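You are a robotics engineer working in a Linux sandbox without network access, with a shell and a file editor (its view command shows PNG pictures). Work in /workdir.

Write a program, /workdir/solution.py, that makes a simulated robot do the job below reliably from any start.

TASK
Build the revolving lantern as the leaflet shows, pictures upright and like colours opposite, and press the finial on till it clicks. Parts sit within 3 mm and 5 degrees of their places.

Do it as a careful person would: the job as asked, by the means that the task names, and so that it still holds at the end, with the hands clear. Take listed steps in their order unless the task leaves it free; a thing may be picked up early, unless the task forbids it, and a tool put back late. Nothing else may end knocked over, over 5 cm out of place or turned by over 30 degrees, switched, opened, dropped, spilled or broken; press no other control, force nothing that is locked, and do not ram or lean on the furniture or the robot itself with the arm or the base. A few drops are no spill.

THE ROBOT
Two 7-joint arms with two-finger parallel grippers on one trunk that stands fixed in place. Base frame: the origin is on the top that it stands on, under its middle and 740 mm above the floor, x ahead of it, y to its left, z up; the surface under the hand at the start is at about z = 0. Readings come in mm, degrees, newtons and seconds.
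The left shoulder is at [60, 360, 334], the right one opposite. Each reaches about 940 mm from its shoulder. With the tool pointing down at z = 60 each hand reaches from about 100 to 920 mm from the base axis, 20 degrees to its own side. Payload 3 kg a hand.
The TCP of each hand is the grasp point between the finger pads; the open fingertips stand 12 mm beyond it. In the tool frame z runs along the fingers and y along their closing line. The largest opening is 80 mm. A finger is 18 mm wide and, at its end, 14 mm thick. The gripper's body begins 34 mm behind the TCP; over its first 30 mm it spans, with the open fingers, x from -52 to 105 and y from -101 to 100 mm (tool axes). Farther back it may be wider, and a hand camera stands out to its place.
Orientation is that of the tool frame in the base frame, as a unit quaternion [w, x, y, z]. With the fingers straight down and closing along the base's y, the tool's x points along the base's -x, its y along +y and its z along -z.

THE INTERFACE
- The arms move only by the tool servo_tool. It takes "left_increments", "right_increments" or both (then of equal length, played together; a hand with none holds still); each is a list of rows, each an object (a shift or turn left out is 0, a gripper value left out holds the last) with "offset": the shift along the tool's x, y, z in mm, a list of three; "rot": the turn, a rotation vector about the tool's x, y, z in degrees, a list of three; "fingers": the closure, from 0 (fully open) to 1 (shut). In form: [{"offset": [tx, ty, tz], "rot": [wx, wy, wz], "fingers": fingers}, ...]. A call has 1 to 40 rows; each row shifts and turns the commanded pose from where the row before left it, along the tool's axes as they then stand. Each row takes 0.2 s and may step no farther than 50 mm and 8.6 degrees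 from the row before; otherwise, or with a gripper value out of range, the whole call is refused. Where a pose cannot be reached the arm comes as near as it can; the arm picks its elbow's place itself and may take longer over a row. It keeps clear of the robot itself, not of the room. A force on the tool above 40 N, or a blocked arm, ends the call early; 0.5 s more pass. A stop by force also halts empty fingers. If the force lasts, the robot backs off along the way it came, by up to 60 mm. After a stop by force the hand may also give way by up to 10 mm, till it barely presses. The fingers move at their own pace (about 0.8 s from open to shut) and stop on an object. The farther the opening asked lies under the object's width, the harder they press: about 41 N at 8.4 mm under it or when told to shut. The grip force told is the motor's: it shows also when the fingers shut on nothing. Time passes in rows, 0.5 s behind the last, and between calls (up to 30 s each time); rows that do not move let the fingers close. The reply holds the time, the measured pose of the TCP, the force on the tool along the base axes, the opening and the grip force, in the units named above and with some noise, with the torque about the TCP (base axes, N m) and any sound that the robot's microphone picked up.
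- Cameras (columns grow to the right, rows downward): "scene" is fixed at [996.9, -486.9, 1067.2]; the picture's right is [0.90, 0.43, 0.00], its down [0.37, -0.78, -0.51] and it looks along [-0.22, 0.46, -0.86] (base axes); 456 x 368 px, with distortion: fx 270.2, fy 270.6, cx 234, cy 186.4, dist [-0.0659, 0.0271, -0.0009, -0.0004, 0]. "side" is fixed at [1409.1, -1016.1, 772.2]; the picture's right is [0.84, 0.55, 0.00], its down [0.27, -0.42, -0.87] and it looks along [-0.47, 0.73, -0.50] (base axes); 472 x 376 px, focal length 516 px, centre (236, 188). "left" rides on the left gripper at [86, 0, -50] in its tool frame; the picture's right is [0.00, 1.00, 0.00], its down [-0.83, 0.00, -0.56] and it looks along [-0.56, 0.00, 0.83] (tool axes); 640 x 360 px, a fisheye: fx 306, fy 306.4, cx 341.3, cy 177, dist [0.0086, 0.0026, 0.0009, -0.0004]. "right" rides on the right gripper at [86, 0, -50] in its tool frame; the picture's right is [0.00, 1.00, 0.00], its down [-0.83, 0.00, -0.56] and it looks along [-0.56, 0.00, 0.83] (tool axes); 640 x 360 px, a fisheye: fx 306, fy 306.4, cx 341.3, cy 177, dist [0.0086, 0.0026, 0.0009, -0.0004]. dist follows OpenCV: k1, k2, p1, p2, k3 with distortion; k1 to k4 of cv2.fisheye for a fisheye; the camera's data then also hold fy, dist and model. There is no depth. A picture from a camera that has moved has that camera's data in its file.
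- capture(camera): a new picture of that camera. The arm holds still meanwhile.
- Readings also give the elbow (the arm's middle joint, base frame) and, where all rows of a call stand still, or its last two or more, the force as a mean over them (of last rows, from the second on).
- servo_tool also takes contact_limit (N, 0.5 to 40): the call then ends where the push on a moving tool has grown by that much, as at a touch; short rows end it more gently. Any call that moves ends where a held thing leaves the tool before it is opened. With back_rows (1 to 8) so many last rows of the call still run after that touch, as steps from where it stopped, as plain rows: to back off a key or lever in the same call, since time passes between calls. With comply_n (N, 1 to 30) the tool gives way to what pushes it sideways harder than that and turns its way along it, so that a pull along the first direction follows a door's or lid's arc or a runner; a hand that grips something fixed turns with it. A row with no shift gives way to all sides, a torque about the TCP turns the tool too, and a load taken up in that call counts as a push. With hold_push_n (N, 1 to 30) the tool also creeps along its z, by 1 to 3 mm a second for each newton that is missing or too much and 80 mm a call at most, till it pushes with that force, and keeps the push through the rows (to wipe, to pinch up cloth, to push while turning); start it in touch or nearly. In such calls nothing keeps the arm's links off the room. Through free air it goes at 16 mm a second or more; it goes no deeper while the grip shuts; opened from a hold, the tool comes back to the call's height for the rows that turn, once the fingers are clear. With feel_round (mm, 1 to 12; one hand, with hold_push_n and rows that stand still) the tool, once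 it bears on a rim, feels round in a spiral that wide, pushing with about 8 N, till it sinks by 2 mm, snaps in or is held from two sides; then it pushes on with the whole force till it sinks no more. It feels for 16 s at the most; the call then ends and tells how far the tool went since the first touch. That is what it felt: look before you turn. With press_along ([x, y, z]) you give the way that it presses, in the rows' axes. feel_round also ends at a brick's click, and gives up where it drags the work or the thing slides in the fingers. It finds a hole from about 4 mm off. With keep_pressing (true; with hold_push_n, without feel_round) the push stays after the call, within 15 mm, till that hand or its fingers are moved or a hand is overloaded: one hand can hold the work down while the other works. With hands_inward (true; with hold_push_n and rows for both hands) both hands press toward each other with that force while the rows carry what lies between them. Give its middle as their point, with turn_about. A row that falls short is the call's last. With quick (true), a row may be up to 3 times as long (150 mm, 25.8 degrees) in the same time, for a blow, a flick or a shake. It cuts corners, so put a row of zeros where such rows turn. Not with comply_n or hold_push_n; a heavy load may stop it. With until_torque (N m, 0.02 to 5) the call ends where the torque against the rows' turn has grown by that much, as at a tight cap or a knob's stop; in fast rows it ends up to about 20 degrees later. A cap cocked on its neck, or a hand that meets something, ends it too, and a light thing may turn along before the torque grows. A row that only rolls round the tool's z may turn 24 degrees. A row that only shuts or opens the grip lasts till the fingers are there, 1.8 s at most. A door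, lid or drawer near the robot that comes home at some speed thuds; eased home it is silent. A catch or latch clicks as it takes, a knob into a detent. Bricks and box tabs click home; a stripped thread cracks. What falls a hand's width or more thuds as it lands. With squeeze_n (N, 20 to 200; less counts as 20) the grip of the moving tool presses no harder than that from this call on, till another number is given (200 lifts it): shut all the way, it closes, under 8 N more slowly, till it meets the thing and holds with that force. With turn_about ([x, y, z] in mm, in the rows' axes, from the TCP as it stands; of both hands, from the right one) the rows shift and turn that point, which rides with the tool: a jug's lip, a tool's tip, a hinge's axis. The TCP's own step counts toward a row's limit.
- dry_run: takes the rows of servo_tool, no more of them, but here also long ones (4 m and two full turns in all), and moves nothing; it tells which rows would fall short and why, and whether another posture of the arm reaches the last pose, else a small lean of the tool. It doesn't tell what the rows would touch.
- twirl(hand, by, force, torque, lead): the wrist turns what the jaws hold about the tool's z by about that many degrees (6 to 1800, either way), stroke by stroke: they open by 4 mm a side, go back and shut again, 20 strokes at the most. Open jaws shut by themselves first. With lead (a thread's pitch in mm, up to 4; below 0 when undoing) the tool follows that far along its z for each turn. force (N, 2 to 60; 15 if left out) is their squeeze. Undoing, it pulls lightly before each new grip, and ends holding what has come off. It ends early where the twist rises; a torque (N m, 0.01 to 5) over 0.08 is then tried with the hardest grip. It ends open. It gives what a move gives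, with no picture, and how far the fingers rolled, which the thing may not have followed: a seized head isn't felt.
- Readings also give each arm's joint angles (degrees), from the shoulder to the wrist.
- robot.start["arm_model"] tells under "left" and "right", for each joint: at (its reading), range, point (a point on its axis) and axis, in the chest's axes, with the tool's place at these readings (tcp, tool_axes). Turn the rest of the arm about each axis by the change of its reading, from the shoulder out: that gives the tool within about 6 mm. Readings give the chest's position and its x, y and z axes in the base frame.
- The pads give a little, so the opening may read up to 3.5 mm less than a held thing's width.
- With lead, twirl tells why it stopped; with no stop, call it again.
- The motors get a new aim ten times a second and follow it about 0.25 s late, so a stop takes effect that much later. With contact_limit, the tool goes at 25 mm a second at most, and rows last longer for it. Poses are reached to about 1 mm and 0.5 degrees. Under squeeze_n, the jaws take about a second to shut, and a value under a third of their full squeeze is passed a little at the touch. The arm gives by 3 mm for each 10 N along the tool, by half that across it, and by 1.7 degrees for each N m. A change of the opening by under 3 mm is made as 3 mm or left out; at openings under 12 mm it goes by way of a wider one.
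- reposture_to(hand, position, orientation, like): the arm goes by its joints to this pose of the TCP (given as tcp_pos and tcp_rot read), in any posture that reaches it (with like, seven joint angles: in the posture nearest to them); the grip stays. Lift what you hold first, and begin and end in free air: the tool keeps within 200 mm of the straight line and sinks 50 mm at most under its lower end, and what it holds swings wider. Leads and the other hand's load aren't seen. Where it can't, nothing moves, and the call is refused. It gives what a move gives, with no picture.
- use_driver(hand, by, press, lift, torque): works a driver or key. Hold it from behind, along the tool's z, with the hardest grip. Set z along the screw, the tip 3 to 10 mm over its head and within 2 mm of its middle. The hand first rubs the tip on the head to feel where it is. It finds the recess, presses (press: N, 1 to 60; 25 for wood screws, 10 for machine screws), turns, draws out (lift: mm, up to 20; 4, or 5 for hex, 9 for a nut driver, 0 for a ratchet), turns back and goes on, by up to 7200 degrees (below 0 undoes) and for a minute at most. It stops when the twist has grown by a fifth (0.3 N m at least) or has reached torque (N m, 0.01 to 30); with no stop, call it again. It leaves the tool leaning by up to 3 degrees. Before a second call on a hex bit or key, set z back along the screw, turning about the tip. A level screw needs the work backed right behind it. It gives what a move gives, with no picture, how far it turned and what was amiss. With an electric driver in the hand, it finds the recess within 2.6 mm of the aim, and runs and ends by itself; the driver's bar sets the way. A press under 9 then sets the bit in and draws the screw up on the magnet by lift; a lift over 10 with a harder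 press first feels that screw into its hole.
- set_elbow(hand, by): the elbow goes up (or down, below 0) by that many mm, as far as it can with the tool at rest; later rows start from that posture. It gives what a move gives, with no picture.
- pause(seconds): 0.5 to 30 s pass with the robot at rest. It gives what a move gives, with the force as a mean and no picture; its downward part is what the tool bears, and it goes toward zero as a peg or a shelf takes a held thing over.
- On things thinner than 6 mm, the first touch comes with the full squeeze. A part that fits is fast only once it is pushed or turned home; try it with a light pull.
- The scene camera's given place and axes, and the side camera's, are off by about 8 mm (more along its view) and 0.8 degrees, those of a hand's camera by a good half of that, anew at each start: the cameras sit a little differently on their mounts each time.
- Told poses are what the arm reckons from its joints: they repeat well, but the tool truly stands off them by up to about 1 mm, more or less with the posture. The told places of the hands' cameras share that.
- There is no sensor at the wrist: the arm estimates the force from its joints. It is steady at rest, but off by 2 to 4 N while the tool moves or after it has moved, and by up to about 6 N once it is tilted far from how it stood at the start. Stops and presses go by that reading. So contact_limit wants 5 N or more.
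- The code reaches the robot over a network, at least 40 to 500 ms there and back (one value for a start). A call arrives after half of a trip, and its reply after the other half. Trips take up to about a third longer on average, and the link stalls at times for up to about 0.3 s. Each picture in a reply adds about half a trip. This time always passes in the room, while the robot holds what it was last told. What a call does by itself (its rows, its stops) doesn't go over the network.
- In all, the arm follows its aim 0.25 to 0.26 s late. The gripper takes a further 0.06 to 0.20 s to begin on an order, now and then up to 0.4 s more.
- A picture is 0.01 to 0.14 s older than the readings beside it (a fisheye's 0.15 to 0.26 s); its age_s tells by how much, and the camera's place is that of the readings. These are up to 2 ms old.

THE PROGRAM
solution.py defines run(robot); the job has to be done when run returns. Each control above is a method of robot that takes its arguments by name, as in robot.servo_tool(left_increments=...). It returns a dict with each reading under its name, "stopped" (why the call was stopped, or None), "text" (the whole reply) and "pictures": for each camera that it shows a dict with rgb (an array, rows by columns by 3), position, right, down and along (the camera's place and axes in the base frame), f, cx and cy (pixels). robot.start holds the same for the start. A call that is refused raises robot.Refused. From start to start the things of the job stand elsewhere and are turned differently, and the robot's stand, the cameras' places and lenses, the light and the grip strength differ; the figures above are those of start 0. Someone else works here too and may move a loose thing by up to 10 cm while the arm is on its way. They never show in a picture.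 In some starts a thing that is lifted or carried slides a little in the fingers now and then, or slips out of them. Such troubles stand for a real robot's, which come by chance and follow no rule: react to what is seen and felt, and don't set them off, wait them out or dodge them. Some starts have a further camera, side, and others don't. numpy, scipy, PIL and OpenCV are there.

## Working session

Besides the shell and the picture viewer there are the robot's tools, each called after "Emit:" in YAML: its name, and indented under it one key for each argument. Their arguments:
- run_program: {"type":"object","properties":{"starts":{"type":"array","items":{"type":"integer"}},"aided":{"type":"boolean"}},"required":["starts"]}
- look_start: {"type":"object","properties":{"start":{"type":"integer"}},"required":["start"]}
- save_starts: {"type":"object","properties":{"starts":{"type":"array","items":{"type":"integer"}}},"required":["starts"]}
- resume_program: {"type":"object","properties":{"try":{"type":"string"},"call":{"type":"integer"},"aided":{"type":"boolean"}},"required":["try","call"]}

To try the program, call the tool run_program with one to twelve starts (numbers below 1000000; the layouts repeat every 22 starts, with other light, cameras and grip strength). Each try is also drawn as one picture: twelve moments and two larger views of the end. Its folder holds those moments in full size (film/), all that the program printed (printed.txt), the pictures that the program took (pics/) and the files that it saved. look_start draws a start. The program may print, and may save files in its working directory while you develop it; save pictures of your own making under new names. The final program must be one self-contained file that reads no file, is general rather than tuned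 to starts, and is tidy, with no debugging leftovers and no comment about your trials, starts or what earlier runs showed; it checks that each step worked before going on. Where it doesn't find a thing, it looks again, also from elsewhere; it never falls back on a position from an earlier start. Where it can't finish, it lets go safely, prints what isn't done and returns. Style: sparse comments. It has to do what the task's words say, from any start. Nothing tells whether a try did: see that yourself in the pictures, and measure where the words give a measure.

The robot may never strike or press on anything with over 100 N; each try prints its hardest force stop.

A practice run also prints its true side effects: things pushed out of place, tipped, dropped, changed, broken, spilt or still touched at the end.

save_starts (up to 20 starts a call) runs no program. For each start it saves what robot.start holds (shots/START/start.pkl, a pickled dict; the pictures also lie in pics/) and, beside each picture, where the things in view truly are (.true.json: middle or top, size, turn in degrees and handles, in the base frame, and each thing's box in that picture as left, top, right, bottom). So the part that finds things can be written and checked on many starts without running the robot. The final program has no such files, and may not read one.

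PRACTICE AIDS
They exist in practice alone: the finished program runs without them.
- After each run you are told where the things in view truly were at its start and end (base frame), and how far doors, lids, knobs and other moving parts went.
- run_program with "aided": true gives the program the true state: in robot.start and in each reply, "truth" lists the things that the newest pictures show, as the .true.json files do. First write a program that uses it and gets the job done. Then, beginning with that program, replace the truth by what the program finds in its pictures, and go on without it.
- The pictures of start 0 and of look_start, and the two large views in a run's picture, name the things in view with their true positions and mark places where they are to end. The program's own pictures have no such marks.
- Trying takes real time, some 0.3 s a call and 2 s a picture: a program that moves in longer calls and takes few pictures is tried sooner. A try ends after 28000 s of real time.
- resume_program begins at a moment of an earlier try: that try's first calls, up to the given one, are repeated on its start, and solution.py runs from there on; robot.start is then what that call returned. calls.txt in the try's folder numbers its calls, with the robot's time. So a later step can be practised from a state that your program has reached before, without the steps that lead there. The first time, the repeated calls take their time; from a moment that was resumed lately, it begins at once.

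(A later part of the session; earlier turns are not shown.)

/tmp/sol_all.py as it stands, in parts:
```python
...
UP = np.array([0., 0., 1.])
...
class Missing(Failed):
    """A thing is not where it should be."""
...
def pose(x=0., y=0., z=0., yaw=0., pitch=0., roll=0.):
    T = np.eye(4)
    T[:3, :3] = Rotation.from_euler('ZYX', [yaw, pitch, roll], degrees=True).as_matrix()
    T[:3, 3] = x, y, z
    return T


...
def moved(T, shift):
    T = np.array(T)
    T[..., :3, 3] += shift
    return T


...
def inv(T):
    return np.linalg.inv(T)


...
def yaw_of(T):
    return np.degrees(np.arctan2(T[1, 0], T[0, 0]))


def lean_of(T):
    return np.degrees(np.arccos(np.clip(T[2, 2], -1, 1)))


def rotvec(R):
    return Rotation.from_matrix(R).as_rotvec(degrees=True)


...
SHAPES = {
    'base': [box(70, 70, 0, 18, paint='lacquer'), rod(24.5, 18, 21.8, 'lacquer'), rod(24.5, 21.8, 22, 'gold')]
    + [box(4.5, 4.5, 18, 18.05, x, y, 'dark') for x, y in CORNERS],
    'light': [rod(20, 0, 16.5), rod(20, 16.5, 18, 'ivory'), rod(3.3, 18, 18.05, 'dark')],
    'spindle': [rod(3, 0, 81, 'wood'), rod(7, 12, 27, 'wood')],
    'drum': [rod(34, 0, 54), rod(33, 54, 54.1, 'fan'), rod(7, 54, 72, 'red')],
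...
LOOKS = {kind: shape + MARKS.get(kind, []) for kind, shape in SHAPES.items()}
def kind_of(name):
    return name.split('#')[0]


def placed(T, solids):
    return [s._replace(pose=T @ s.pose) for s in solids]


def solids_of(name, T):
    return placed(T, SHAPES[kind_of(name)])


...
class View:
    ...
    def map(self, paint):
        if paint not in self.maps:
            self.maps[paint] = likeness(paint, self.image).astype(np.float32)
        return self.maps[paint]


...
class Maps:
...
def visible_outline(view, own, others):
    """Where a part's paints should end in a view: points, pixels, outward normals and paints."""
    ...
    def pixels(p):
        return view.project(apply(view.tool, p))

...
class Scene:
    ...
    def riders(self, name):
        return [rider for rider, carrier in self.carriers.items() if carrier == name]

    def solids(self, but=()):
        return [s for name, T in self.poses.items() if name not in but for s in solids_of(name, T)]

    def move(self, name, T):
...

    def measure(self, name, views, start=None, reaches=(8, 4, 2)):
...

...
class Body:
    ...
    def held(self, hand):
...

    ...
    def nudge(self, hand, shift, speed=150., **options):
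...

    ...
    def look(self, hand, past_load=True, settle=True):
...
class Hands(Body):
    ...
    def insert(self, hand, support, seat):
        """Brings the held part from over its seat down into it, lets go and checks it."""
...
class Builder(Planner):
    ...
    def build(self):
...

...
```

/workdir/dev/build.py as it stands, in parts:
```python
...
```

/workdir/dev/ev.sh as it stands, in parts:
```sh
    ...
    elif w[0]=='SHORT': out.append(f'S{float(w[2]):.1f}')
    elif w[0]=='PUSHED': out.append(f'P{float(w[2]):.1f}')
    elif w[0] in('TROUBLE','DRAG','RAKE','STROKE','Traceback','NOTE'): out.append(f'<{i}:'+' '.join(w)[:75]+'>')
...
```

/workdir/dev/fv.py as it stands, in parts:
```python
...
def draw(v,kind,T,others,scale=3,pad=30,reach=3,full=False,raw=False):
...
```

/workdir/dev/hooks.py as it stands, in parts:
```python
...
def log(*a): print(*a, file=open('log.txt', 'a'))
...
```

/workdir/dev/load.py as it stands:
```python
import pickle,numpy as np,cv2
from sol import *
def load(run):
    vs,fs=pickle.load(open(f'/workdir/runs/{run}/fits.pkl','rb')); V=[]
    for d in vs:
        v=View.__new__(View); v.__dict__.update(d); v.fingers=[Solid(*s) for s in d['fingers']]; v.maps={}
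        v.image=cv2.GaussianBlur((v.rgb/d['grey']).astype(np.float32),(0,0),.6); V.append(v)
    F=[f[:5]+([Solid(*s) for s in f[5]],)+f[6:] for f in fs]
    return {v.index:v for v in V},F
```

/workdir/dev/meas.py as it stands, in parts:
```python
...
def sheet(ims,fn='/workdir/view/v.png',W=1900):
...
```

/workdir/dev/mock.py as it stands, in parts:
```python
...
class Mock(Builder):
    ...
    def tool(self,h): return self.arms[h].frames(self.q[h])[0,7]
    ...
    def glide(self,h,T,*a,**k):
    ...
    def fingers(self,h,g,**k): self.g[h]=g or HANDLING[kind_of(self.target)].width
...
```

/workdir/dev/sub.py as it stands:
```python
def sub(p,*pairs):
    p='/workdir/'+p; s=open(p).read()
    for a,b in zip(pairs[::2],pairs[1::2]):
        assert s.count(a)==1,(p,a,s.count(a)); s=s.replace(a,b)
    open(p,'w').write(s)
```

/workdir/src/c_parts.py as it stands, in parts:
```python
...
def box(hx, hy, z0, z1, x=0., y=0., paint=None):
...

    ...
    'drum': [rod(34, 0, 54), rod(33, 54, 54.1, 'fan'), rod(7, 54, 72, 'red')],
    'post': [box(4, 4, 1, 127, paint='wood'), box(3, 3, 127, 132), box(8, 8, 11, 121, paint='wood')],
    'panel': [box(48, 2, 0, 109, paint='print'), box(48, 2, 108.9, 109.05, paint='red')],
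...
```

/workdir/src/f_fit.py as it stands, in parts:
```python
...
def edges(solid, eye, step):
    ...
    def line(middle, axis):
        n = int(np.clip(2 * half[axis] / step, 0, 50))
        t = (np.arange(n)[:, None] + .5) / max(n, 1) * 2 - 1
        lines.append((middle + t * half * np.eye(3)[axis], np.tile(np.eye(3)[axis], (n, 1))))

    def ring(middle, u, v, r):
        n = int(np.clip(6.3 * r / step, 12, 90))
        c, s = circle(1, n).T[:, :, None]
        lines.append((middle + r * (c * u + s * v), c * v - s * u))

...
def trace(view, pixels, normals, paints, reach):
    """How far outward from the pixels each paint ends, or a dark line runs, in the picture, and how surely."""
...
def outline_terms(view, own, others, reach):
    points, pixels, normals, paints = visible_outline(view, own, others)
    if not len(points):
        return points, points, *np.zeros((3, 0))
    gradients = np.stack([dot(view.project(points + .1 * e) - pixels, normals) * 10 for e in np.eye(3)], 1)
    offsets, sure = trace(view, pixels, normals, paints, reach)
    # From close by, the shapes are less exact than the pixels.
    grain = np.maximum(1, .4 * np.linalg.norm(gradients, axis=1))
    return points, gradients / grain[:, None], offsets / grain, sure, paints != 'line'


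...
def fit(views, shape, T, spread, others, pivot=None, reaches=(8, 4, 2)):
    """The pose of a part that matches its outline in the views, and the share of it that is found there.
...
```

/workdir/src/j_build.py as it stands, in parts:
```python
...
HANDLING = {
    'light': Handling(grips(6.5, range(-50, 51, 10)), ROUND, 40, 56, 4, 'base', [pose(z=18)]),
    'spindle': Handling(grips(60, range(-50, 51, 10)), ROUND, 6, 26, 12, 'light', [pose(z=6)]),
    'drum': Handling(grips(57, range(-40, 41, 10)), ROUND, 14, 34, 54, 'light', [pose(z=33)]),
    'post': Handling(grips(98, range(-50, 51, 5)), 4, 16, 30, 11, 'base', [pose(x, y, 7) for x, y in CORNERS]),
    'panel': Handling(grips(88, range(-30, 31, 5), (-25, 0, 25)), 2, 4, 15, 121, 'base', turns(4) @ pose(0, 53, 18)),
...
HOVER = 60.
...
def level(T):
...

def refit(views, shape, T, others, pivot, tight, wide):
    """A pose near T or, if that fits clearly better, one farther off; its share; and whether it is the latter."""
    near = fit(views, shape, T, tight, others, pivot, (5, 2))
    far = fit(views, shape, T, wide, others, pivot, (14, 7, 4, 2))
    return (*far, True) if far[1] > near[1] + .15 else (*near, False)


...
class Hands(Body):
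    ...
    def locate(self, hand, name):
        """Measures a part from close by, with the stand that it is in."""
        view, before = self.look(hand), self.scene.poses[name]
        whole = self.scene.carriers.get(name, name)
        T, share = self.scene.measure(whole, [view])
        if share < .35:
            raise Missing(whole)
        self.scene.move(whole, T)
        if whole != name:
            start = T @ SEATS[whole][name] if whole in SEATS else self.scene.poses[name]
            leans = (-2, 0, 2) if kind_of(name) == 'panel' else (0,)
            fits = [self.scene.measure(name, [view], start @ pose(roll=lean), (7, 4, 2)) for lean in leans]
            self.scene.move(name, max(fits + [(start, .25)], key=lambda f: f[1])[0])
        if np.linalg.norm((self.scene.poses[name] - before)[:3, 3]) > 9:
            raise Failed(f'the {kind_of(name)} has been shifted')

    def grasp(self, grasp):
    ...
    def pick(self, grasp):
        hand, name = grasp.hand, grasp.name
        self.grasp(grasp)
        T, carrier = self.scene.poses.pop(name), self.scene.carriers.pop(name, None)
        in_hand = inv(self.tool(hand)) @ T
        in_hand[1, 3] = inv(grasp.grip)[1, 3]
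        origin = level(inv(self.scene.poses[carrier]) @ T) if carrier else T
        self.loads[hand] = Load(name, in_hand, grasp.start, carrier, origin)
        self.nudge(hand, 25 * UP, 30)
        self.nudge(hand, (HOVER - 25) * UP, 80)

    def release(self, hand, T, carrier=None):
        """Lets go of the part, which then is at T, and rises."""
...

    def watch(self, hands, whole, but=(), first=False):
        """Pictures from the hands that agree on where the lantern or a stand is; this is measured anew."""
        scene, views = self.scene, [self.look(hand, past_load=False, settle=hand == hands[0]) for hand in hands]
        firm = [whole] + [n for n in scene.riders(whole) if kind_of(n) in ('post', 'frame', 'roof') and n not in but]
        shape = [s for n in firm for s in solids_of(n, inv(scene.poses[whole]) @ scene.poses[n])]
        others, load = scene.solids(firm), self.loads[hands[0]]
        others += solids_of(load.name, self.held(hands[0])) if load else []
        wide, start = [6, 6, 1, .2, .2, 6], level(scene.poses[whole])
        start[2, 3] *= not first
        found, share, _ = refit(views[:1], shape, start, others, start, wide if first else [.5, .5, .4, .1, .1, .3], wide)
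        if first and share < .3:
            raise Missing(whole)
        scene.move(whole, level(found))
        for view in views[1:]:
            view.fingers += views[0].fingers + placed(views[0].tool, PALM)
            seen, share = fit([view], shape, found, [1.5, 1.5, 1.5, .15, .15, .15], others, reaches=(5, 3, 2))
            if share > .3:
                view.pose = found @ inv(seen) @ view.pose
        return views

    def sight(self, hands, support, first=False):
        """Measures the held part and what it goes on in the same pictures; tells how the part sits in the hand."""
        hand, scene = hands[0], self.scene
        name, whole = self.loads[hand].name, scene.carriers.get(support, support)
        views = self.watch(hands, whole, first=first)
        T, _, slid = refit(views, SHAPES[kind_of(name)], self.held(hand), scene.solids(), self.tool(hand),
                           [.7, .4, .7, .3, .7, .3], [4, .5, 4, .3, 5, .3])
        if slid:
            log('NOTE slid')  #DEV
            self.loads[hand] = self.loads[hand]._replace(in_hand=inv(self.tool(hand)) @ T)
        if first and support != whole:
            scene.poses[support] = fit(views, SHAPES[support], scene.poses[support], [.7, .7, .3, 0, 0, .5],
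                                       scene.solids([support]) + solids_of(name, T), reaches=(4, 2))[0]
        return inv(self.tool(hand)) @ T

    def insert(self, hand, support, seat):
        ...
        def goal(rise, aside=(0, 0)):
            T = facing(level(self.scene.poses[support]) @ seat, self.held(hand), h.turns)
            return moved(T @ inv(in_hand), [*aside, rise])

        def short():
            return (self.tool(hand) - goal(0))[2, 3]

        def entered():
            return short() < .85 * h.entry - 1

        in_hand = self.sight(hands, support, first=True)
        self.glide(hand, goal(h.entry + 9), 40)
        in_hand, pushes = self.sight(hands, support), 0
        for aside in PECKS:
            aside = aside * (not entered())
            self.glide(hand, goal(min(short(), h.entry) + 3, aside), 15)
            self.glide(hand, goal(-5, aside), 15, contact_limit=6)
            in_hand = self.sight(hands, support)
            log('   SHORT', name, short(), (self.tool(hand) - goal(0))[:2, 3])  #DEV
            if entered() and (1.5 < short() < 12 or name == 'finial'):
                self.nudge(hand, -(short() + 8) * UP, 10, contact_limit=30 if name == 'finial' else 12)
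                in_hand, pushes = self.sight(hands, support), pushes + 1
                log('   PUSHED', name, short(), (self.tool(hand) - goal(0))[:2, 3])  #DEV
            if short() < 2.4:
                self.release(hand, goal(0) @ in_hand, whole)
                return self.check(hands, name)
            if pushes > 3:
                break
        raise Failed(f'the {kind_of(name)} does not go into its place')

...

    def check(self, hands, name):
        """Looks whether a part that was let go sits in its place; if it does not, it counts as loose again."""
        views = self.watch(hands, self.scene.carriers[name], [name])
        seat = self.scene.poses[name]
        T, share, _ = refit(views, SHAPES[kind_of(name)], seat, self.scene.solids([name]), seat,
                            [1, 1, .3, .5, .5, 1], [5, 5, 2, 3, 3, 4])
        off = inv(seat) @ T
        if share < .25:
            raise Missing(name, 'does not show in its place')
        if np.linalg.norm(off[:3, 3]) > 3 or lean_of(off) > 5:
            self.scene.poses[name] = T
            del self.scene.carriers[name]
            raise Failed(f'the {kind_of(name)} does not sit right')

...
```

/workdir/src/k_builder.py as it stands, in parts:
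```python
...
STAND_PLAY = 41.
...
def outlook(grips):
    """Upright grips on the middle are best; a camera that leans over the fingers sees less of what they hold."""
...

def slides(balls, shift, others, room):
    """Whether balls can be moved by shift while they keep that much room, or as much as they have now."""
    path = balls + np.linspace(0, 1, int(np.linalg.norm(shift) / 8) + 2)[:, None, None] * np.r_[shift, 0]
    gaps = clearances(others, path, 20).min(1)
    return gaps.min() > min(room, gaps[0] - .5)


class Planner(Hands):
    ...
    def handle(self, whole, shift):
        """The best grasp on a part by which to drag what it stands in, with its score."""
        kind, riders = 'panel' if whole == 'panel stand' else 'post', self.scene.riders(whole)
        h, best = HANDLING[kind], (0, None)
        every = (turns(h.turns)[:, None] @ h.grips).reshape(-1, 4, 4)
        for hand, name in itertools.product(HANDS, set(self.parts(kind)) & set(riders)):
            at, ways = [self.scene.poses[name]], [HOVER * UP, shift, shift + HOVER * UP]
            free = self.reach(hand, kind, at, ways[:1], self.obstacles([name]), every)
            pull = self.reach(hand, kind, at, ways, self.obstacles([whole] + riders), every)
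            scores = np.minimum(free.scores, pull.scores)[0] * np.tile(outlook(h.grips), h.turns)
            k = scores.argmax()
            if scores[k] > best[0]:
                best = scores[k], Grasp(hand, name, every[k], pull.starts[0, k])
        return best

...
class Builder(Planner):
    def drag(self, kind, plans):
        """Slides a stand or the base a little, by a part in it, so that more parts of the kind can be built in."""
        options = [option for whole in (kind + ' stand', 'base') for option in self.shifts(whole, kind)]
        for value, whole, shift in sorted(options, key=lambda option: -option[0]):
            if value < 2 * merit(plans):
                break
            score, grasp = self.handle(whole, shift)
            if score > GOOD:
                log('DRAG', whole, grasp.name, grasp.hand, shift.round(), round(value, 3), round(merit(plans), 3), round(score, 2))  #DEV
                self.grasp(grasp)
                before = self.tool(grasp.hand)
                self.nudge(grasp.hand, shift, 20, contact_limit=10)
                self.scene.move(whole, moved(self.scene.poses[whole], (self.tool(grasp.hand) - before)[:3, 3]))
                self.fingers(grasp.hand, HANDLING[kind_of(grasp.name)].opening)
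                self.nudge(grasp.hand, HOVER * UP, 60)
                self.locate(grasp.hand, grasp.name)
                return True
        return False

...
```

View /workdir/view/v.png

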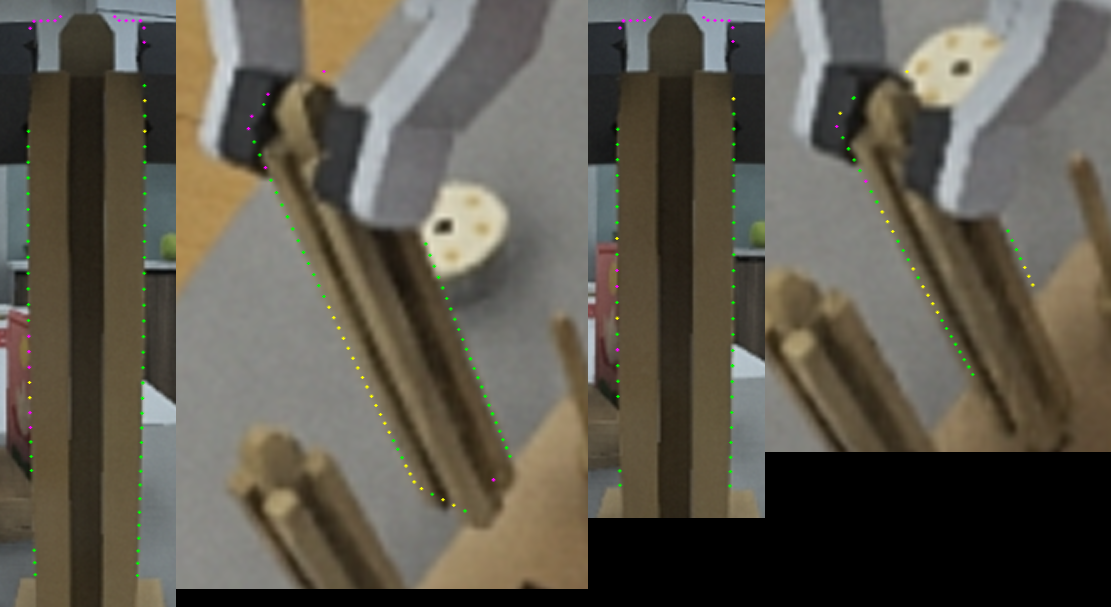

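```bash
cd /workdir && python - <<'E'
import sys; sys.path.insert(0,'dev')
from sub import sub
sub('src/f_fit.py',"n = int(np.clip(2 * half[axis] / step, 0, 50))","n = int(np.sqrt(24 * half[axis] / step))",
"n = int(np.clip(6.3 * r / step, 12, 90))","n = int(np.clip(12 * np.sqrt(r / step), 12, 90))",
"""    offsets, sure = trace(view, pixels, normals, paints, reach)
    # From close by, the shapes are less exact than the pixels.
    grain = np.maximum(1, .4 * np.linalg.norm(gradients, axis=1))
""","""    # From close by, the shapes are less exact than the pixels.
    grain = np.maximum(1, .4 * np.linalg.norm(gradients, axis=1))
    offsets, sure = trace(view, pixels, normals, paints, round(reach * np.median(grain)))
""")
E
cat > dev/t10.py <<'E'
# slide recovery on logged sights
import build,sys,time
build.load()
from load import *
kinds=sys.argv[1].split(',')
for run in sys.argv[2:]:
    V,F=load(run); print('##',run); last=None; n=0
    for i,f in enumerate(F):
        if f[1] in kinds and len(f[0])==2 and np.allclose(f[6],[.7,.4,.7,.3,.7,.3]):
            n+=1
            if n>12: break
            vs=[V[k] for k in f[0]]; P=f[7]; t0=time.time()
            X,s=fit(vs,LOOKS[f[1]],f[2],[1.5,.6,1.5,.3,1.5,.3],f[5],P,(5,3,2))
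            row=[]
            for z in range(-16,13,4):
                Y,t=fit(vs,LOOKS[f[1]],moved(f[2],z*UP),[2,.6,2,.3,3,.3],f[5],P,(6,3,2))
                row.append(f'{(Y-f[2])[2,3]:3.0f}/{100*t:2.0f}')
            d=inv(P)@X@inv(f[2])@P
            print(i,f[1],f'z{f[2][2,3]:4.0f} new {s:.2f} tip',(X-f[2])[:3,3].round(1),*row,round(time.time()-t0,1))
E
cd dev; python t10.py post 018_start0 2>&1 | head -6; python t10.py post 018_start5 018_start13| cut -c1-150
```

```text
## 018_start0
17 post z  67 new 0.64 tip [-0.3  2.  -0.5] -14/60  -9/71  -9/70  -5/72  -2/66   4/64   8/61  12/59 0.4
22 post z  27 new 0.60 tip [-0.7  0.3 -0.8] -14/55 -13/54  -9/66  -4/68  -1/72   4/65   8/62  12/59 0.4
27 post z  16 new 0.58 tip [-1.  -1.  -0.6] -14/56 -10/68  -6/63  -4/61  -1/65   3/55   8/61  12/56 0.4
32 post z  16 new 0.63 tip [-0.8 -0.1 -0.5] -15/57 -10/63  -8/61  -5/64  -1/65   4/61   8/63  12/56 0.4
37 post z  16 new 0.68 tip [-0.7  0.2 -0.6] -14/58  -9/70  -7/68  -5/72  -1/68   4/68   8/66  12/65 0.4
## 018_start5
79 post z  46 new 0.91 tip [ 1.7  0.5 -1.6] -16/57 -13/57  -2/89  -2/91  -2/91  -1/90  -1/83  12/64 0.4
84 post z  27 new 0.95 tip [ 2.   0.3 -1.4] -16/63 -12/62  -3/87  -2/96  -2/95  -1/97  -1/88   8/55 0.3
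89 post z   7 new 0.93 tip [ 1.9  0.3 -1.7] -16/83 -12/84  -8/82  -2/88  -2/94  -2/93   4/56  11/67 0.3
101 post z  46 new 0.87 tip [1.3 0.4 0.7] -16/48 -12/49  -8/51  -4/52   1/86   3/75   8/64  12/59 0.3
106 post z  27 new 0.83 tip [1.8 0.4 0.3] -15/52 -10/56  -7/55   0/82   0/83   2/79   8/67  12/64 0.3
111 post z   7 new 0.85 tip [1.9 0.4 0.3] -16/58 -12/60  -6/73  -5/70   0/85   2/72   8/67  11/63 0.3
123 post z  47 new 0.89 tip [ 0.2  0.3 -0.6] -16/50 -12/52  -1/88  -1/88  -1/88  -0/89   1/78  12/62 0.3
128 post z  27 new 0.91 tip [ 0.3 -0.1 -0.9] -16/56 -12/49  -1/90  -1/91  -1/92  -1/90   0/83  12/58 0.3
133 post z   7 new 0.88 tip [-0.3 -0.  -0.7] -15/82 -12/84  -8/82  -1/87  -1/88   1/81   3/68  10/60 0.5
145 post z  47 new 0.77 tip [ 0.2 -0.4 -0.7] -16/46 -11/50  -3/72  -2/80  -1/77  -0/75   3/53  12/57 0.6
150 post z  26 new 0.78 tip [ 0.4 -0.3 -0.8] -16/54 -12/54  -7/57  -2/79  -1/78   2/66   3/67  12/62 0.6
155 post z   7 new 0.80 tip [ 0.4 -1.  -0.7] -16/73 -12/70  -8/74  -3/93  -1/80   2/67   7/67   9/66 0.6
## 018_start13
85 post z  49 new 0.86 tip [-0.4 -0.9  0.4] -16/46 -12/47  -3/66   0/84   0/87   1/84   2/79   6/68 0.4
90 post z  27 new 0.88 tip [ 0.1 -0.3  1.5] -16/52 -12/52  -2/66   1/90   2/84   2/82   3/80  11/61 0.4
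95 post z   7 new 0.92 tip [-0.3 -0.4  0.7] -16/76 -12/76  -8/77   0/90   1/92   2/90   3/76  10/74 0.4
107 post z  48 new 0.86 tip [0.5 1.1 0.6] -16/44  -6/52  -5/55   0/86   1/86   1/84   4/69   8/65 0.4
112 post z  26 new 0.81 tip [0.3 1.4 0.3] -15/49  -6/56  -5/56   0/82   0/81   1/81   1/79   7/66 0.4
117 post z   7 new 0.83 tip [0.5 1.3 0.2] -16/69 -11/68  -6/71  -5/73   0/83   0/83   3/67  10/64 0.4
129 post z  48 new 0.84 tip [ 0.3 -1.2  0. ] -16/46 -12/48  -5/62  -0/83   0/84   0/87   5/72  14/63 0.3
134 post z  27 new 0.82 tip [-0.3 -0.2  0.3] -16/49 -11/48  -5/60   0/83   0/82   0/83   1/79   8/62 0.4
139 post z   7 new 0.80 tip [-0.7 -0.4  0. ] -16/66 -12/68  -6/83  -1/79  -0/80   0/83   5/71   9/67 0.6
151 post z  48 new 0.85 tip [ 0.6 -1.3  0. ] -16/45 -12/48  -2/73  -1/87   0/84   2/78   5/73  11/60 0.5
156 post z  27 new 0.89 tip [ 0.6 -1.1 -0.3] -16/57 -12/56  -2/86  -1/88  -0/88   0/91   5/73  11/58 0.5
161 post z   7 new 0.86 tip [ 0.9 -1.2 -0.4] -16/81 -12/83  -8/86  -3/96  -0/88   1/90   7/75   9/69 0.5
```

```bash
cd /workdir/dev && cat > t11.py <<'E'
import build,sys,time
build.load()
from load import *
from fv import draw
from meas import sheet
run=sys.argv[1]; V,F=load(run); ims=[]
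for a in sys.argv[2:]:
    i,z=map(int,a.split(':'))
    f=F[i]; vs=[V[k] for k in f[0]]; P=f[7]
    X,s=fit(vs,LOOKS[f[1]],moved(f[2],z*UP),[2,.6,2,.3,3,.3],f[5],P,(6,3,2))
    d=inv(P)@X@inv(f[2])@P; print(i,s,d[:3,3],rotvec(d[:3,:3]),(X-f[2])[:3,3],[len(visible_outline(v,placed(X,LOOKS[f[1]]),f[5])[0]) for v in vs])
    for v,sc in zip(vs,(3,5)): ims.append(draw(v,f[1],X,f[5],sc,pad=15))
sheet(ims,W=1600)
E
python t11.py 018_start0 17:-9 22:-9
```

```text
17 0.688067594371302 [5.38841435 0.60105439 7.43256896] [-0.02398747  0.09010076  0.06485682] [-0.48615224  1.37986323 -9.06590136] [61, 43]
22 0.6913008283496507 [5.8259079  0.68372223 6.96920046] [-0.0339924   1.53195415  0.05801959] [-1.17707414 -2.09425348 -9.00676795] [49, 25]
```

View /workdir/view/v.png

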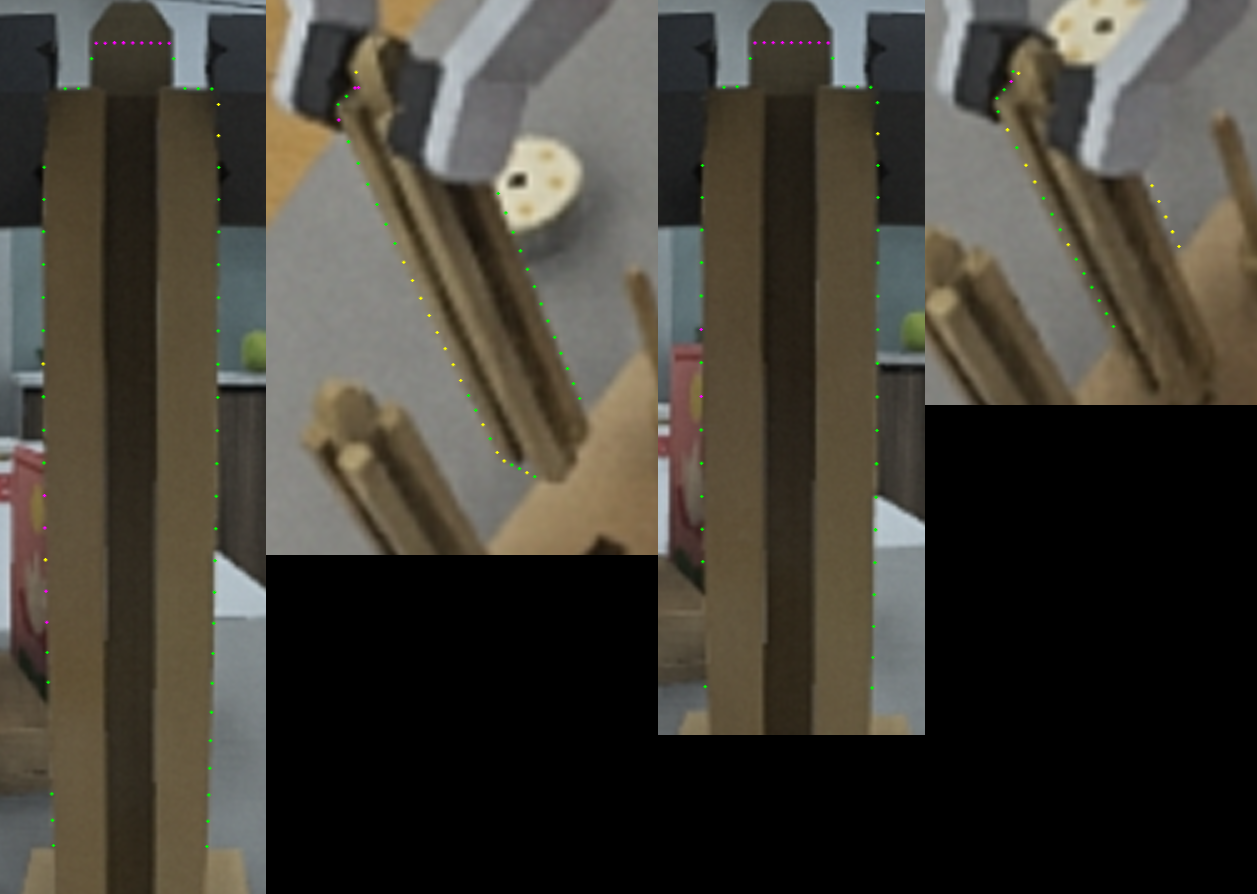

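```bash
cd /workdir && python - <<'E'
import sys; sys.path.insert(0,'dev')
from sub import sub
sub('src/c_parts.py',"""[box(4, 4, 1, 127, paint='wood'), box(3, 3, 127, 132), box(8, 8, 11, 121, paint='wood')],""",
"""[box(4, 4, 5, 127, paint='wood'), box(3, 3, 1, 131, paint='vague'), box(2, 2, 0, 132, paint='wood'),
             box(7.8, 7.8, 11, 121, paint='wood')],""")
E
cd dev; python t10.py post 018_start0 2>&1 | head -6; python t10.py post 018_start5 | cut -c1-150;  python t10.py light,spindle,drum,frame,roof 018_start5 018_start1 | cut -c1-150
```

```text
## 018_start0
17 post z  67 new 0.61 tip [-0.4  1.4 -0.1] -14/59  -9/77  -9/78  -7/69  -2/63   4/57   8/59  12/56 0.6
22 post z  27 new 0.56 tip [-0.9 -1.2 -0.3] -15/59 -10/81  -9/76  -7/72  -1/65   4/62   8/57  12/57 0.5
27 post z  16 new 0.60 tip [-1.2 -1.9 -0.8] -15/55 -10/81 -10/81  -7/66  -1/59   4/55   8/59  12/57 0.5
32 post z  16 new 0.65 tip [-1.3 -2.9 -0.1] -15/61 -10/78 -10/83  -7/76  -1/62   4/60   8/56  12/60 0.5
37 post z  16 new 0.61 tip [-0.7  0.  -0.8] -15/54  -9/79  -9/84  -7/68  -1/60   3/61   8/58  12/59 0.5
## 018_start5
79 post z  46 new 0.91 tip [ 1.5  0.5 -1.6] -16/56 -12/56  -2/92  -2/90  -2/90  -1/91   1/74  11/68 0.6
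84 post z  27 new 0.97 tip [ 1.7  0.3 -1.5] -17/58 -12/59  -4/80  -2/94  -2/97  -1/97  -1/93  12/68 0.6
89 post z   7 new 0.94 tip [ 1.9  0.3 -1.6] -17/76 -12/77  -8/77  -2/88  -2/94  -2/95  -0/82  11/71 0.6
101 post z  46 new 0.79 tip [1.4 0.3 0.6] -16/45 -10/52  -8/55   1/81   1/80   2/73   8/69   9/65 0.6
106 post z  27 new 0.84 tip [1.8 0.5 0.2] -16/48 -10/58  -7/65   0/84   0/85   3/75   8/69  11/68 0.6
111 post z   7 new 0.81 tip [1.9 0.4 0.2] -16/51 -11/55  -5/68   0/74   0/81   3/72   8/60  11/65 0.6
123 post z  47 new 0.91 tip [ 0.2  0.3 -0.6] -16/52 -11/52  -1/90  -1/91  -1/92  -0/90   6/59  12/68 0.6
128 post z  27 new 0.93 tip [ 0.3 -0.2 -0.9] -16/52 -12/51  -2/92  -1/93  -1/93  -1/92   7/63  11/62 0.6
133 post z   7 new 0.93 tip [-0.3 -0.  -0.5] -16/76 -12/73  -8/74  -1/91  -1/92  -0/91   2/71  11/67 0.6
145 post z  47 new 0.81 tip [ 0.1  0.  -1. ] -16/50 -12/55  -3/80  -3/81  -1/80  -1/81   8/64  12/69 0.6
150 post z  26 new 0.86 tip [ 0.4 -0.1 -0.9] -16/46 -12/50  -3/83  -2/87  -1/85  -0/79   8/60  12/72 0.6
155 post z   7 new 0.81 tip [ 0.3 -1.  -0.6] -16/71 -12/71  -7/74  -3/83  -1/81   4/60   7/56  12/73 0.5
## 018_start5
7 light z  51 new 0.76 tip [ 0.  -0.1 -1.4] -15/13 -11/11  -5/32  -2/76  -1/76  -1/75   8/ 3  13/ 2 0.4
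12 light z  31 new 0.79 tip [-0.2  0.2 -1.5] -15/ 9 -12/ 6  -5/29  -2/78  -2/79  -1/79   5/12   9/ 9 0.4
17 light z  18 new 0.74 tip [-0.   0.2 -1.8] -16/ 0 -12/ 8  -2/49  -2/77  -2/76  -2/76   6/13  12/ 4 0.4
29 spindle z  64 new 0.64 tip [1.8 0.1 0.6] -15/25 -12/28  -7/34   0/62   1/62   1/54   7/33  11/22 0.4
35 spindle z  44 new 0.71 tip [1.8 0.4 0.9] -15/36 -12/42  -7/40   0/71   1/71   1/70   8/39  10/32 0.4
40 spindle z  24 new 0.80 tip [2.2 0.1 0.2] -15/64 -12/63  -5/63  -4/66   0/82   1/77   7/45  11/30 0.4
51 drum z 136 new 0.61 tip [-0.1  0.4 -0.2] -15/ 5  -4/43  -3/39  -0/60  -0/63   0/62   0/65  11/ 8 0.5
57 drum z 113 new 0.63 tip [-0.2  0.5  0.2] -15/ 4  -5/22  -1/45   0/63   0/63   0/64   0/65  12/ 4 0.5
62 drum z  51 new 0.67 tip [ 0.1  0.4 -0.4] -15/ 4  -4/37  -1/63  -1/67  -0/67  -0/66  -0/63  12/ 4 0.5
67 drum z  51 new 0.66 tip [-0.4  0.5 -0.3] -15/ 4  -7/21  -1/68  -0/67  -0/66  -0/66   5/20  12/ 5 0.4
283 frame z 168 new 0.72 tip [1.5 0.1 0. ] -16/10 -11/13  -8/12  -0/72   0/72   0/71   7/14  15/ 7 1.1
288 frame z 147 new 0.70 tip [1.4 0.  0.2] -17/11 -11/ 7  -7/11   0/69   0/70   0/70   7/15  14/11 1.2
## 018_start1
4 light z  52 new 0.65 tip [ 2.2 -0.4  0.5] -16/ 2 -12/ 2  -7/ 6  -3/29   1/65   1/53   9/12  11/10 0.4
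9 light z  31 new 0.75 tip [ 2.2 -0.6  0.5] -16/ 1 -12/ 3  -7/ 5  -1/20   1/75   1/72  10/16  12/11 0.4
14 light z  17 new 0.77 tip [ 2.  -0.5  1.3] -16/ 0 -10/ 6  -8/ 7  -3/17   1/78   1/78   7/ 8  12/ 7 0.4
26 spindle z  66 new 0.71 tip [ 2.1 -1.2  1.5] -17/13 -12/25  -7/32  -4/41   2/71   2/73   7/40  10/29 0.4
32 spindle z  45 new 0.67 tip [-0.1 -0.3 -0.2] -16/29 -11/36  -8/48  -1/65  -0/71   1/57   5/42  11/23 0.4
37 spindle z  25 new 0.72 tip [-0.5 -0.5  0.1] -15/48 -12/53  -7/59  -1/73   0/72   2/54   7/39  11/26 0.4
48 drum z 134 new 0.43 tip [ 0.1 -0.3  1.1] -17/ 2 -11/ 3  -8/ 4  -1/14  -0/35   2/47   6/ 9  12/ 9 0.5
54 drum z 113 new 0.55 tip [0.5 0.5 1.2] -17/ 3 -11/ 4  -7/ 3  -1/19   1/55   1/54   6/ 7  12/ 5 0.5
59 drum z  51 new 0.62 tip [0.2 0.6 1.1] -17/ 2 -11/ 5  -7/ 6   1/37   1/62   1/61   9/ 6  12/10 0.4
```

```bash
cd /workdir && python - <<'E'
import sys; sys.path.insert(0,'dev')
from sub import sub
sub('src/j_build.py',
'''def refit(views, shape, T, others, pivot, tight, wide):
    """A pose near T or, if that fits clearly better, one farther off; its share; and whether it is the latter."""
    near = fit(views, shape, T, tight, others, pivot, (5, 2))
    far = fit(views, shape, T, wide, others, pivot, (14, 7, 4, 2))
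    return (*far, True) if far[1] > near[1] + .15 else (*near, False)
''','''def refit(views, shape, T, others, pivot, tight, wide, rises=(0,)):
    """A pose near T or, if that fits clearly better, one farther off, higher or lower; and its share."""
    near = fit(views, shape, T, tight, others, pivot, (5, 3, 2))
    reaches = (14, 7, 4, 2) if len(rises) == 1 else (7, 4, 2)
    far = max((fit(views, shape, moved(T, rise * UP), wide, others, pivot, reaches) for rise in rises), key=lambda f: f[1])
    return far if far[1] > near[1] + .11 else near
''',
"""        self.nudge(hand, (HOVER - 25) * UP, 80)
""","""        among_posts = name != 'base' and np.linalg.norm((T - self.scene.poses['base'])[:2, 3]) < 80
        self.nudge(hand, max(HOVER - 25, HANDLING[kind_of(name)].entry * among_posts) * UP, 80)
""".replace("name != 'base' and ",""),
'''    def watch(self, hands, whole, but=(), first=False):
        """Pictures from the hands that agree on where the lantern or a stand is; this is measured anew."""
        scene, views = self.scene, [self.look(hand, past_load=False, settle=hand == hands[0]) for hand in hands]
        firm = [whole] + [n for n in scene.riders(whole) if kind_of(n) in ('post', 'frame', 'roof') and n not in but]
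        shape = [s for n in firm for s in solids_of(n, inv(scene.poses[whole]) @ scene.poses[n])]
        others, load = scene.solids(firm), self.loads[hands[0]]
        others += solids_of(load.name, self.held(hands[0])) if load else []
        wide, start = [6, 6, 1, .2, .2, 6], level(scene.poses[whole])
        start[2, 3] *= not first
        found, share, _ = refit(views[:1], shape, start, others, start, wide if first else [.5, .5, .4, .1, .1, .3], wide)
        if first and share < .3:
            raise Missing(whole)
        scene.move(whole, level(found))
''','''    def watch(self, hands, support, but=(), first=False):
        """Pictures from the hands that agree on where the lantern or a stand is; this is measured anew."""
        scene, views = self.scene, [self.look(hand, past_load=False, settle=hand == hands[0]) for hand in hands]
        whole = scene.carriers.get(support, support)
        firm = [whole] + [n for n in scene.riders(whole) if kind_of(n) in ('post', 'frame') and n not in but]
        firm = ['roof'] if support == 'roof' else firm
        scene.move(whole, moved(scene.poses[whole], -first * scene.poses[whole][2, 3] * UP))
        start, wide = scene.poses[firm[0]], [6, 6, 1, .2, .2, 6]
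        shape = [s for n in firm for s in solids_of(n, inv(start) @ scene.poses[n])]
        others, load = scene.solids(firm), self.loads[hands[0]]
        others += solids_of(load.name, self.held(hands[0])) if load else []
        found, share = refit(views[:1], shape, start, others, start, wide if first else [.5, .5, .4, .1, .1, .3], wide)
        if first and share < .3:
            raise Missing(whole)
        scene.move(whole, level(found) @ inv(start) @ scene.poses[whole])
''',
'''        """Measures the held part and what it goes on in the same pictures; tells how the part sits in the hand."""
        hand, scene = hands[0], self.scene
        name, whole = self.loads[hand].name, scene.carriers.get(support, support)
        views = self.watch(hands, whole, first=first)
        T, _, slid = refit(views, SHAPES[kind_of(name)], self.held(hand), scene.solids(), self.tool(hand),
                           [.7, .4, .7, .3, .7, .3], [4, .5, 4, .3, 5, .3])
        if slid:
            log('NOTE slid')  #DEV
            self.loads[hand] = self.loads[hand]._replace(in_hand=inv(self.tool(hand)) @ T)
        if first and support != whole:
            scene.poses[support] = fit(views, SHAPES[support], scene.poses[support], [.7, .7, .3, 0, 0, .5],
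                                       scene.solids([support]) + solids_of(name, T), reaches=(4, 2))[0]
        return inv(self.tool(hand)) @ T
''','''        """Measures what the held part goes on and, in the same pictures, the part, which may have slid in the fingers."""
        hand, scene, load = hands[0], self.scene, self.loads[hands[0]]
        views = self.watch(hands, support, first=first)
        T, _ = refit(views, LOOKS[kind_of(load.name)], self.held(hand), scene.solids(), self.tool(hand),
                     [.7, .4, .7, .15, .7, .15], [2.5, .4, 2.5, .15, 4, .15], range(-16, 13, 4))
        if np.abs(T - self.held(hand))[:3, 3].max() > 3: log('NOTE slid', (T - self.held(hand))[:3, 3].round(1))  #DEV
        self.loads[hand] = load._replace(in_hand=inv(self.tool(hand)) @ T)
        if first and support in ('light', 'frame'):
            scene.poses[support] = fit(views, SHAPES[support], scene.poses[support], [.7, .7, .3, 0, 0, .5],
                                       scene.solids([support]) + solids_of(load.name, T), reaches=(4, 2))[0]
''',
"return moved(T @ inv(in_hand), [*aside, rise])","return moved(T @ inv(self.loads[hand].in_hand), [*aside, rise])",
"""        in_hand = self.sight(hands, support, first=True)
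        self.glide(hand, goal(h.entry + 9), 40)
        in_hand, pushes = self.sight(hands, support), 0
""","""        self.sight(hands, support, first=True)
        self.glide(hand, goal(h.entry + 9), 40)
        self.sight(hands, support)
        pushes = 0
""",
"""            in_hand = self.sight(hands, support)
            log""","""            self.sight(hands, support)
            log""",
"""                in_hand, pushes = self.sight(hands, support), pushes + 1
""","""                self.sight(hands, support)
                pushes += 1
""",
"""                self.release(hand, goal(0) @ in_hand, whole)
                return self.check(hands, name)
""","""                self.release(hand, goal(0) @ self.loads[hand].in_hand, whole)
                return self.check(hands, name, support)
""",
"def check(self, hands, name):","def check(self, hands, name, support):",
"self.watch(hands, self.scene.carriers[name], [name])","self.watch(hands, support, [name])",
"""        T, share, _ = refit(views, SHAPES[kind_of(name)], seat, self.scene.solids([name]), seat,
                            [1, 1, .3, .5, .5, 1], [5, 5, 2, 3, 3, 4])
        off = inv(seat) @ T
""","""        T, share = refit(views, LOOKS[kind_of(name)], seat, self.scene.solids([name]), seat,
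                         [1, 1, .5, .5, .5, 1], [4, 4, 1.5, 3, 3, 4], (1, 5, 9, 13))
        off = inv(seat) @ T
        log('   CHECK', round(share, 2), off[:3, 3], lean_of(off))  #DEV
""",
"if np.linalg.norm(off[:3, 3]) > 3 or lean_of(off) > 5:","if max(np.hypot(*off[:2, 3]), off[2, 3]) > 3 or lean_of(off) > 5:")
sub('dev/ev.sh',"    elif w[0]=='PUSHED'","    elif w[0]=='CHECK': out.append('C'+w[1]+re.sub(r'\\s+',' ',l[l.index('['):l.index(']')+1]))\n    elif w[0]=='NOTE' and w[1] in('witness','refused'): out.append(w[1][0]+w[2])\n    elif w[0]=='PUSHED'")
sub('src/k_builder.py',
'''def slides(balls''','''def dragged(T, handle, shift):
    """Where a thing at T gets to when it is pulled by shift at the point handle; it turns as far as its holes allow."""
    lever = (handle - T[:3, 3])[:2]
    turn = np.clip(np.degrees((lever[0] * shift[1] - lever[1] * shift[0]) / (3500 + lever @ lever)), -13, 13)
    return pose(*(handle + shift), turn) @ moved(T, -handle)


def slides(balls''',
"""            at, ways = [self.scene.poses[name]], [HOVER * UP, shift, shift + HOVER * UP]
""","""            at, ways = [self.scene.poses[name]], [HOVER * UP, shift, shift + HOVER * UP]
            after = dragged(self.scene.poses[whole], at[0][:3, 3], shift)
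            off, turn = inv(self.homes[whole]) @ after, yaw_of(inv(self.scene.poses[whole]) @ after)
            if abs(yaw_of(off)) > 20 or np.linalg.norm(off[:2, 3]) > STAND_PLAY + 2:
                continue
""",
"np.tile(outlook(h.grips), h.turns)","np.tile(outlook(h.grips), h.turns) / (1 + (turn / 8)**2)",
"""                self.scene.move(whole, moved(self.scene.poses[whole], (self.tool(grasp.hand) - before)[:3, 3]))
""","""                self.scene.move(whole, dragged(self.scene.poses[whole], self.scene.poses[grasp.name][:3, 3],
                                               (self.tool(grasp.hand) - before)[:3, 3]))
""")
sub('src/j_build.py',"""        T, share = self.scene.measure(whole, [view])
""","""        starts = [self.scene.poses[whole] @ pose(yaw=turn) for turn in (0, -6, 6)[:1 + 2 * (whole != name)]]
        T, share = max((self.scene.measure(whole, [view], start) for start in starts), key=lambda f: f[1])
""")
E
cat dev/mock.py; cat dev/t3.py dev/t7.py dev/par.sh
```

```text
# kinematic dry run of the whole plan, no pictures
import build,sys
build.load('/workdir/dev/hooks.py')
from data import *
import sol,time
from feas2 import scene
LOG=[]
sol.log=lambda *a: LOG.append(' '.join(map(str,a)))
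sol.checkpoint=lambda *a: None
def clutter(s):
    fn=rundir(s)+'/clutter.pkl'
    if not os.path.exists(fn): pickle.dump([tuple(c) for c in Maps(survey(s),scene(s).solids(),(500,920),(-560,560)).clutter()],open(fn,'wb'))
    return [Solid(*c) for c in pickle.load(open(fn,'rb'))]
class Rob:
    class Refused(Exception): pass
class Mock(Builder):
    def __init__(self,s):
        r=Rob(); r.start=pickle.load(open(f'/workdir/shots/{s%22}/start.pkl','rb')); super().__init__(r); self.scene=scene(s%22)
        if s>=22:
            g=np.random.default_rng(s)
            for _ in range(200):
                n=LOOSE[g.integers(8)]; d=np.r_[g.uniform(-70,70,2),0]; T=moved(self.scene.poses[n],d)
                b=cover(solids_of(n,T))
                if 480<b[:,0].min() and b[:,0].max()<925 and clearances(self.scene.solids([n]+self.scene.riders(n)),b).min()>12: self.scene.move(n,T); LOG.append(f'MOVED {n} {d}'); break
        self.q={h:self.posture(h,*PARKING) for h in HANDS}; self.g=dict.fromkeys(HANDS,80.); self.homes=dict(self.scene.poses)
        P=sorted(self.parts('panel'),key=lambda n:self.scene.poses[n][0,3]); self.yellow={P[1],P[3]}; self.n=0; self.clutter=clutter(s%22); self.room=(99,)
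    def tool(self,h): return self.arms[h].frames(self.q[h])[0,7]
    def joints(self,h): return self.q[h]
    def gap(self,h): return self.g[h]
    def call(self,control,**k):
        self.n+=1
        if control=='reposture_to': self.q[k['hand']]=self.arms[k['hand']].from_readings(k['like'])
    def glide(self,h,T,*a,**k):
        self.n+=1; q=self.arms[h].follow(self.q[h][None],T[None],6)[0]
        if np.isnan(q[0]): LOG.append(f'SHORTFALL {h} {T[:3,3]}'); raise Failed('falls short')
        self.q[h]=q; c=clearances(self.scene.solids(),self.arms[h].balls(q)).min(); self.room=min(self.room,(round(float(c)),LOG[-1][:18]))
    def fingers(self,h,g,**k): self.g[h]=g or HANDLING[kind_of(self.target)].width
    def grasp(self,g): self.target=g.name; super().grasp(g)
    def locate(self,*a): pass
    def seek(self,*a): pass
    def check(self,*a): pass
    def find_finial(self,*a): pass
    def sight(self,h,*a,**k): return self.loads[h[0]].in_hand
if __name__=='__main__':
  for s in map(int,sys.argv[1:]):
    LOG.clear(); b=Mock(s); t=time.time(); end='ok'
    try: b.build(); b.withdraw()
    except Failed as e: end=f'FAILED {e}'
    open(f'/tmp/mock{s}.txt','w').write('\n'.join(LOG))
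    out=[]
    for l in LOG:
        w=l.split()
        if w[0]=='JOB': out.append(f'{w[1][:2]}{w[2][0]}{w[6]}:{w[4].lstrip("0")}')
        elif w[0] in('DRAG','STROKE','TROUBLE','SHORTFALL','MOVED'): out.append('<'+' '.join(w if w[0]!='STROKE' else [w[0],w[2][:4]]+w[-4:])[:60]+'>')
        elif w[0]=='RAKE': out.append(f'<RAKE {w[1]} {float(w[2]):.2f}>')
        elif w[:2]==['NOTE','witness']: out.append('w'+w[2].lstrip('0'))
        elif w[0]=='carry': out.append('<carry>')
    print(s,end,b.room,f'{time.time()-t:.0f}s',' '.join(out),flush=True)
from mock import *
from top import top,sheet
ims=[]
for s in map(int,sys.argv[1:]):
    b=Mock(s)
    def rec(t): raise t
    b.recover=rec
    try: b.build()
    except Failed as e: print(e)
    ims.append(top(b.scene,str(s),.6)); pickle.dump((b.scene.poses,b.scene.carriers,b.q,b.homes),open(f'/tmp/st{s}.pkl','wb'))
sheet(ims,W=1600)
from mock import *
import traceback
b=Mock(int(sys.argv[1]))
def rec(t): raise t
b.recover=rec
_t=b.travel
def tr(h,g):
    try: _t(h,g)
    except NoWay:
        traceback.print_stack(limit=4); A=b.arms[h]; o=OTHER[h]; print(LOG[-2:],b.tool(h)[:3,3],b.tool(o)[:3,3],A.to_readings(b.q[h]),A.frames(g)[0,7,:3,3])
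        for q in (b.q[h],g): B=A.balls(q,A.hand_balls(b.gap(h))); print(clearances(b.obstacles(),B).min(),clearances(b.bulk(o,b.q[o]),B).min())
        sys.exit()
b.travel=tr
b.build()
#!/bin/bash
export OMP_NUM_THREADS=1 OPENBLAS_NUM_THREADS=1; cd /workdir/dev
python $1 0 1 2 3 4 5 6 7 8 9 10 > /tmp/a.txt 2>&1 & sleep 2; python $1 11 12 13 14 15 16 17 18 19 20 21 > /tmp/b.txt 2>&1; wait; cat /tmp/a.txt /tmp/b.txt
```

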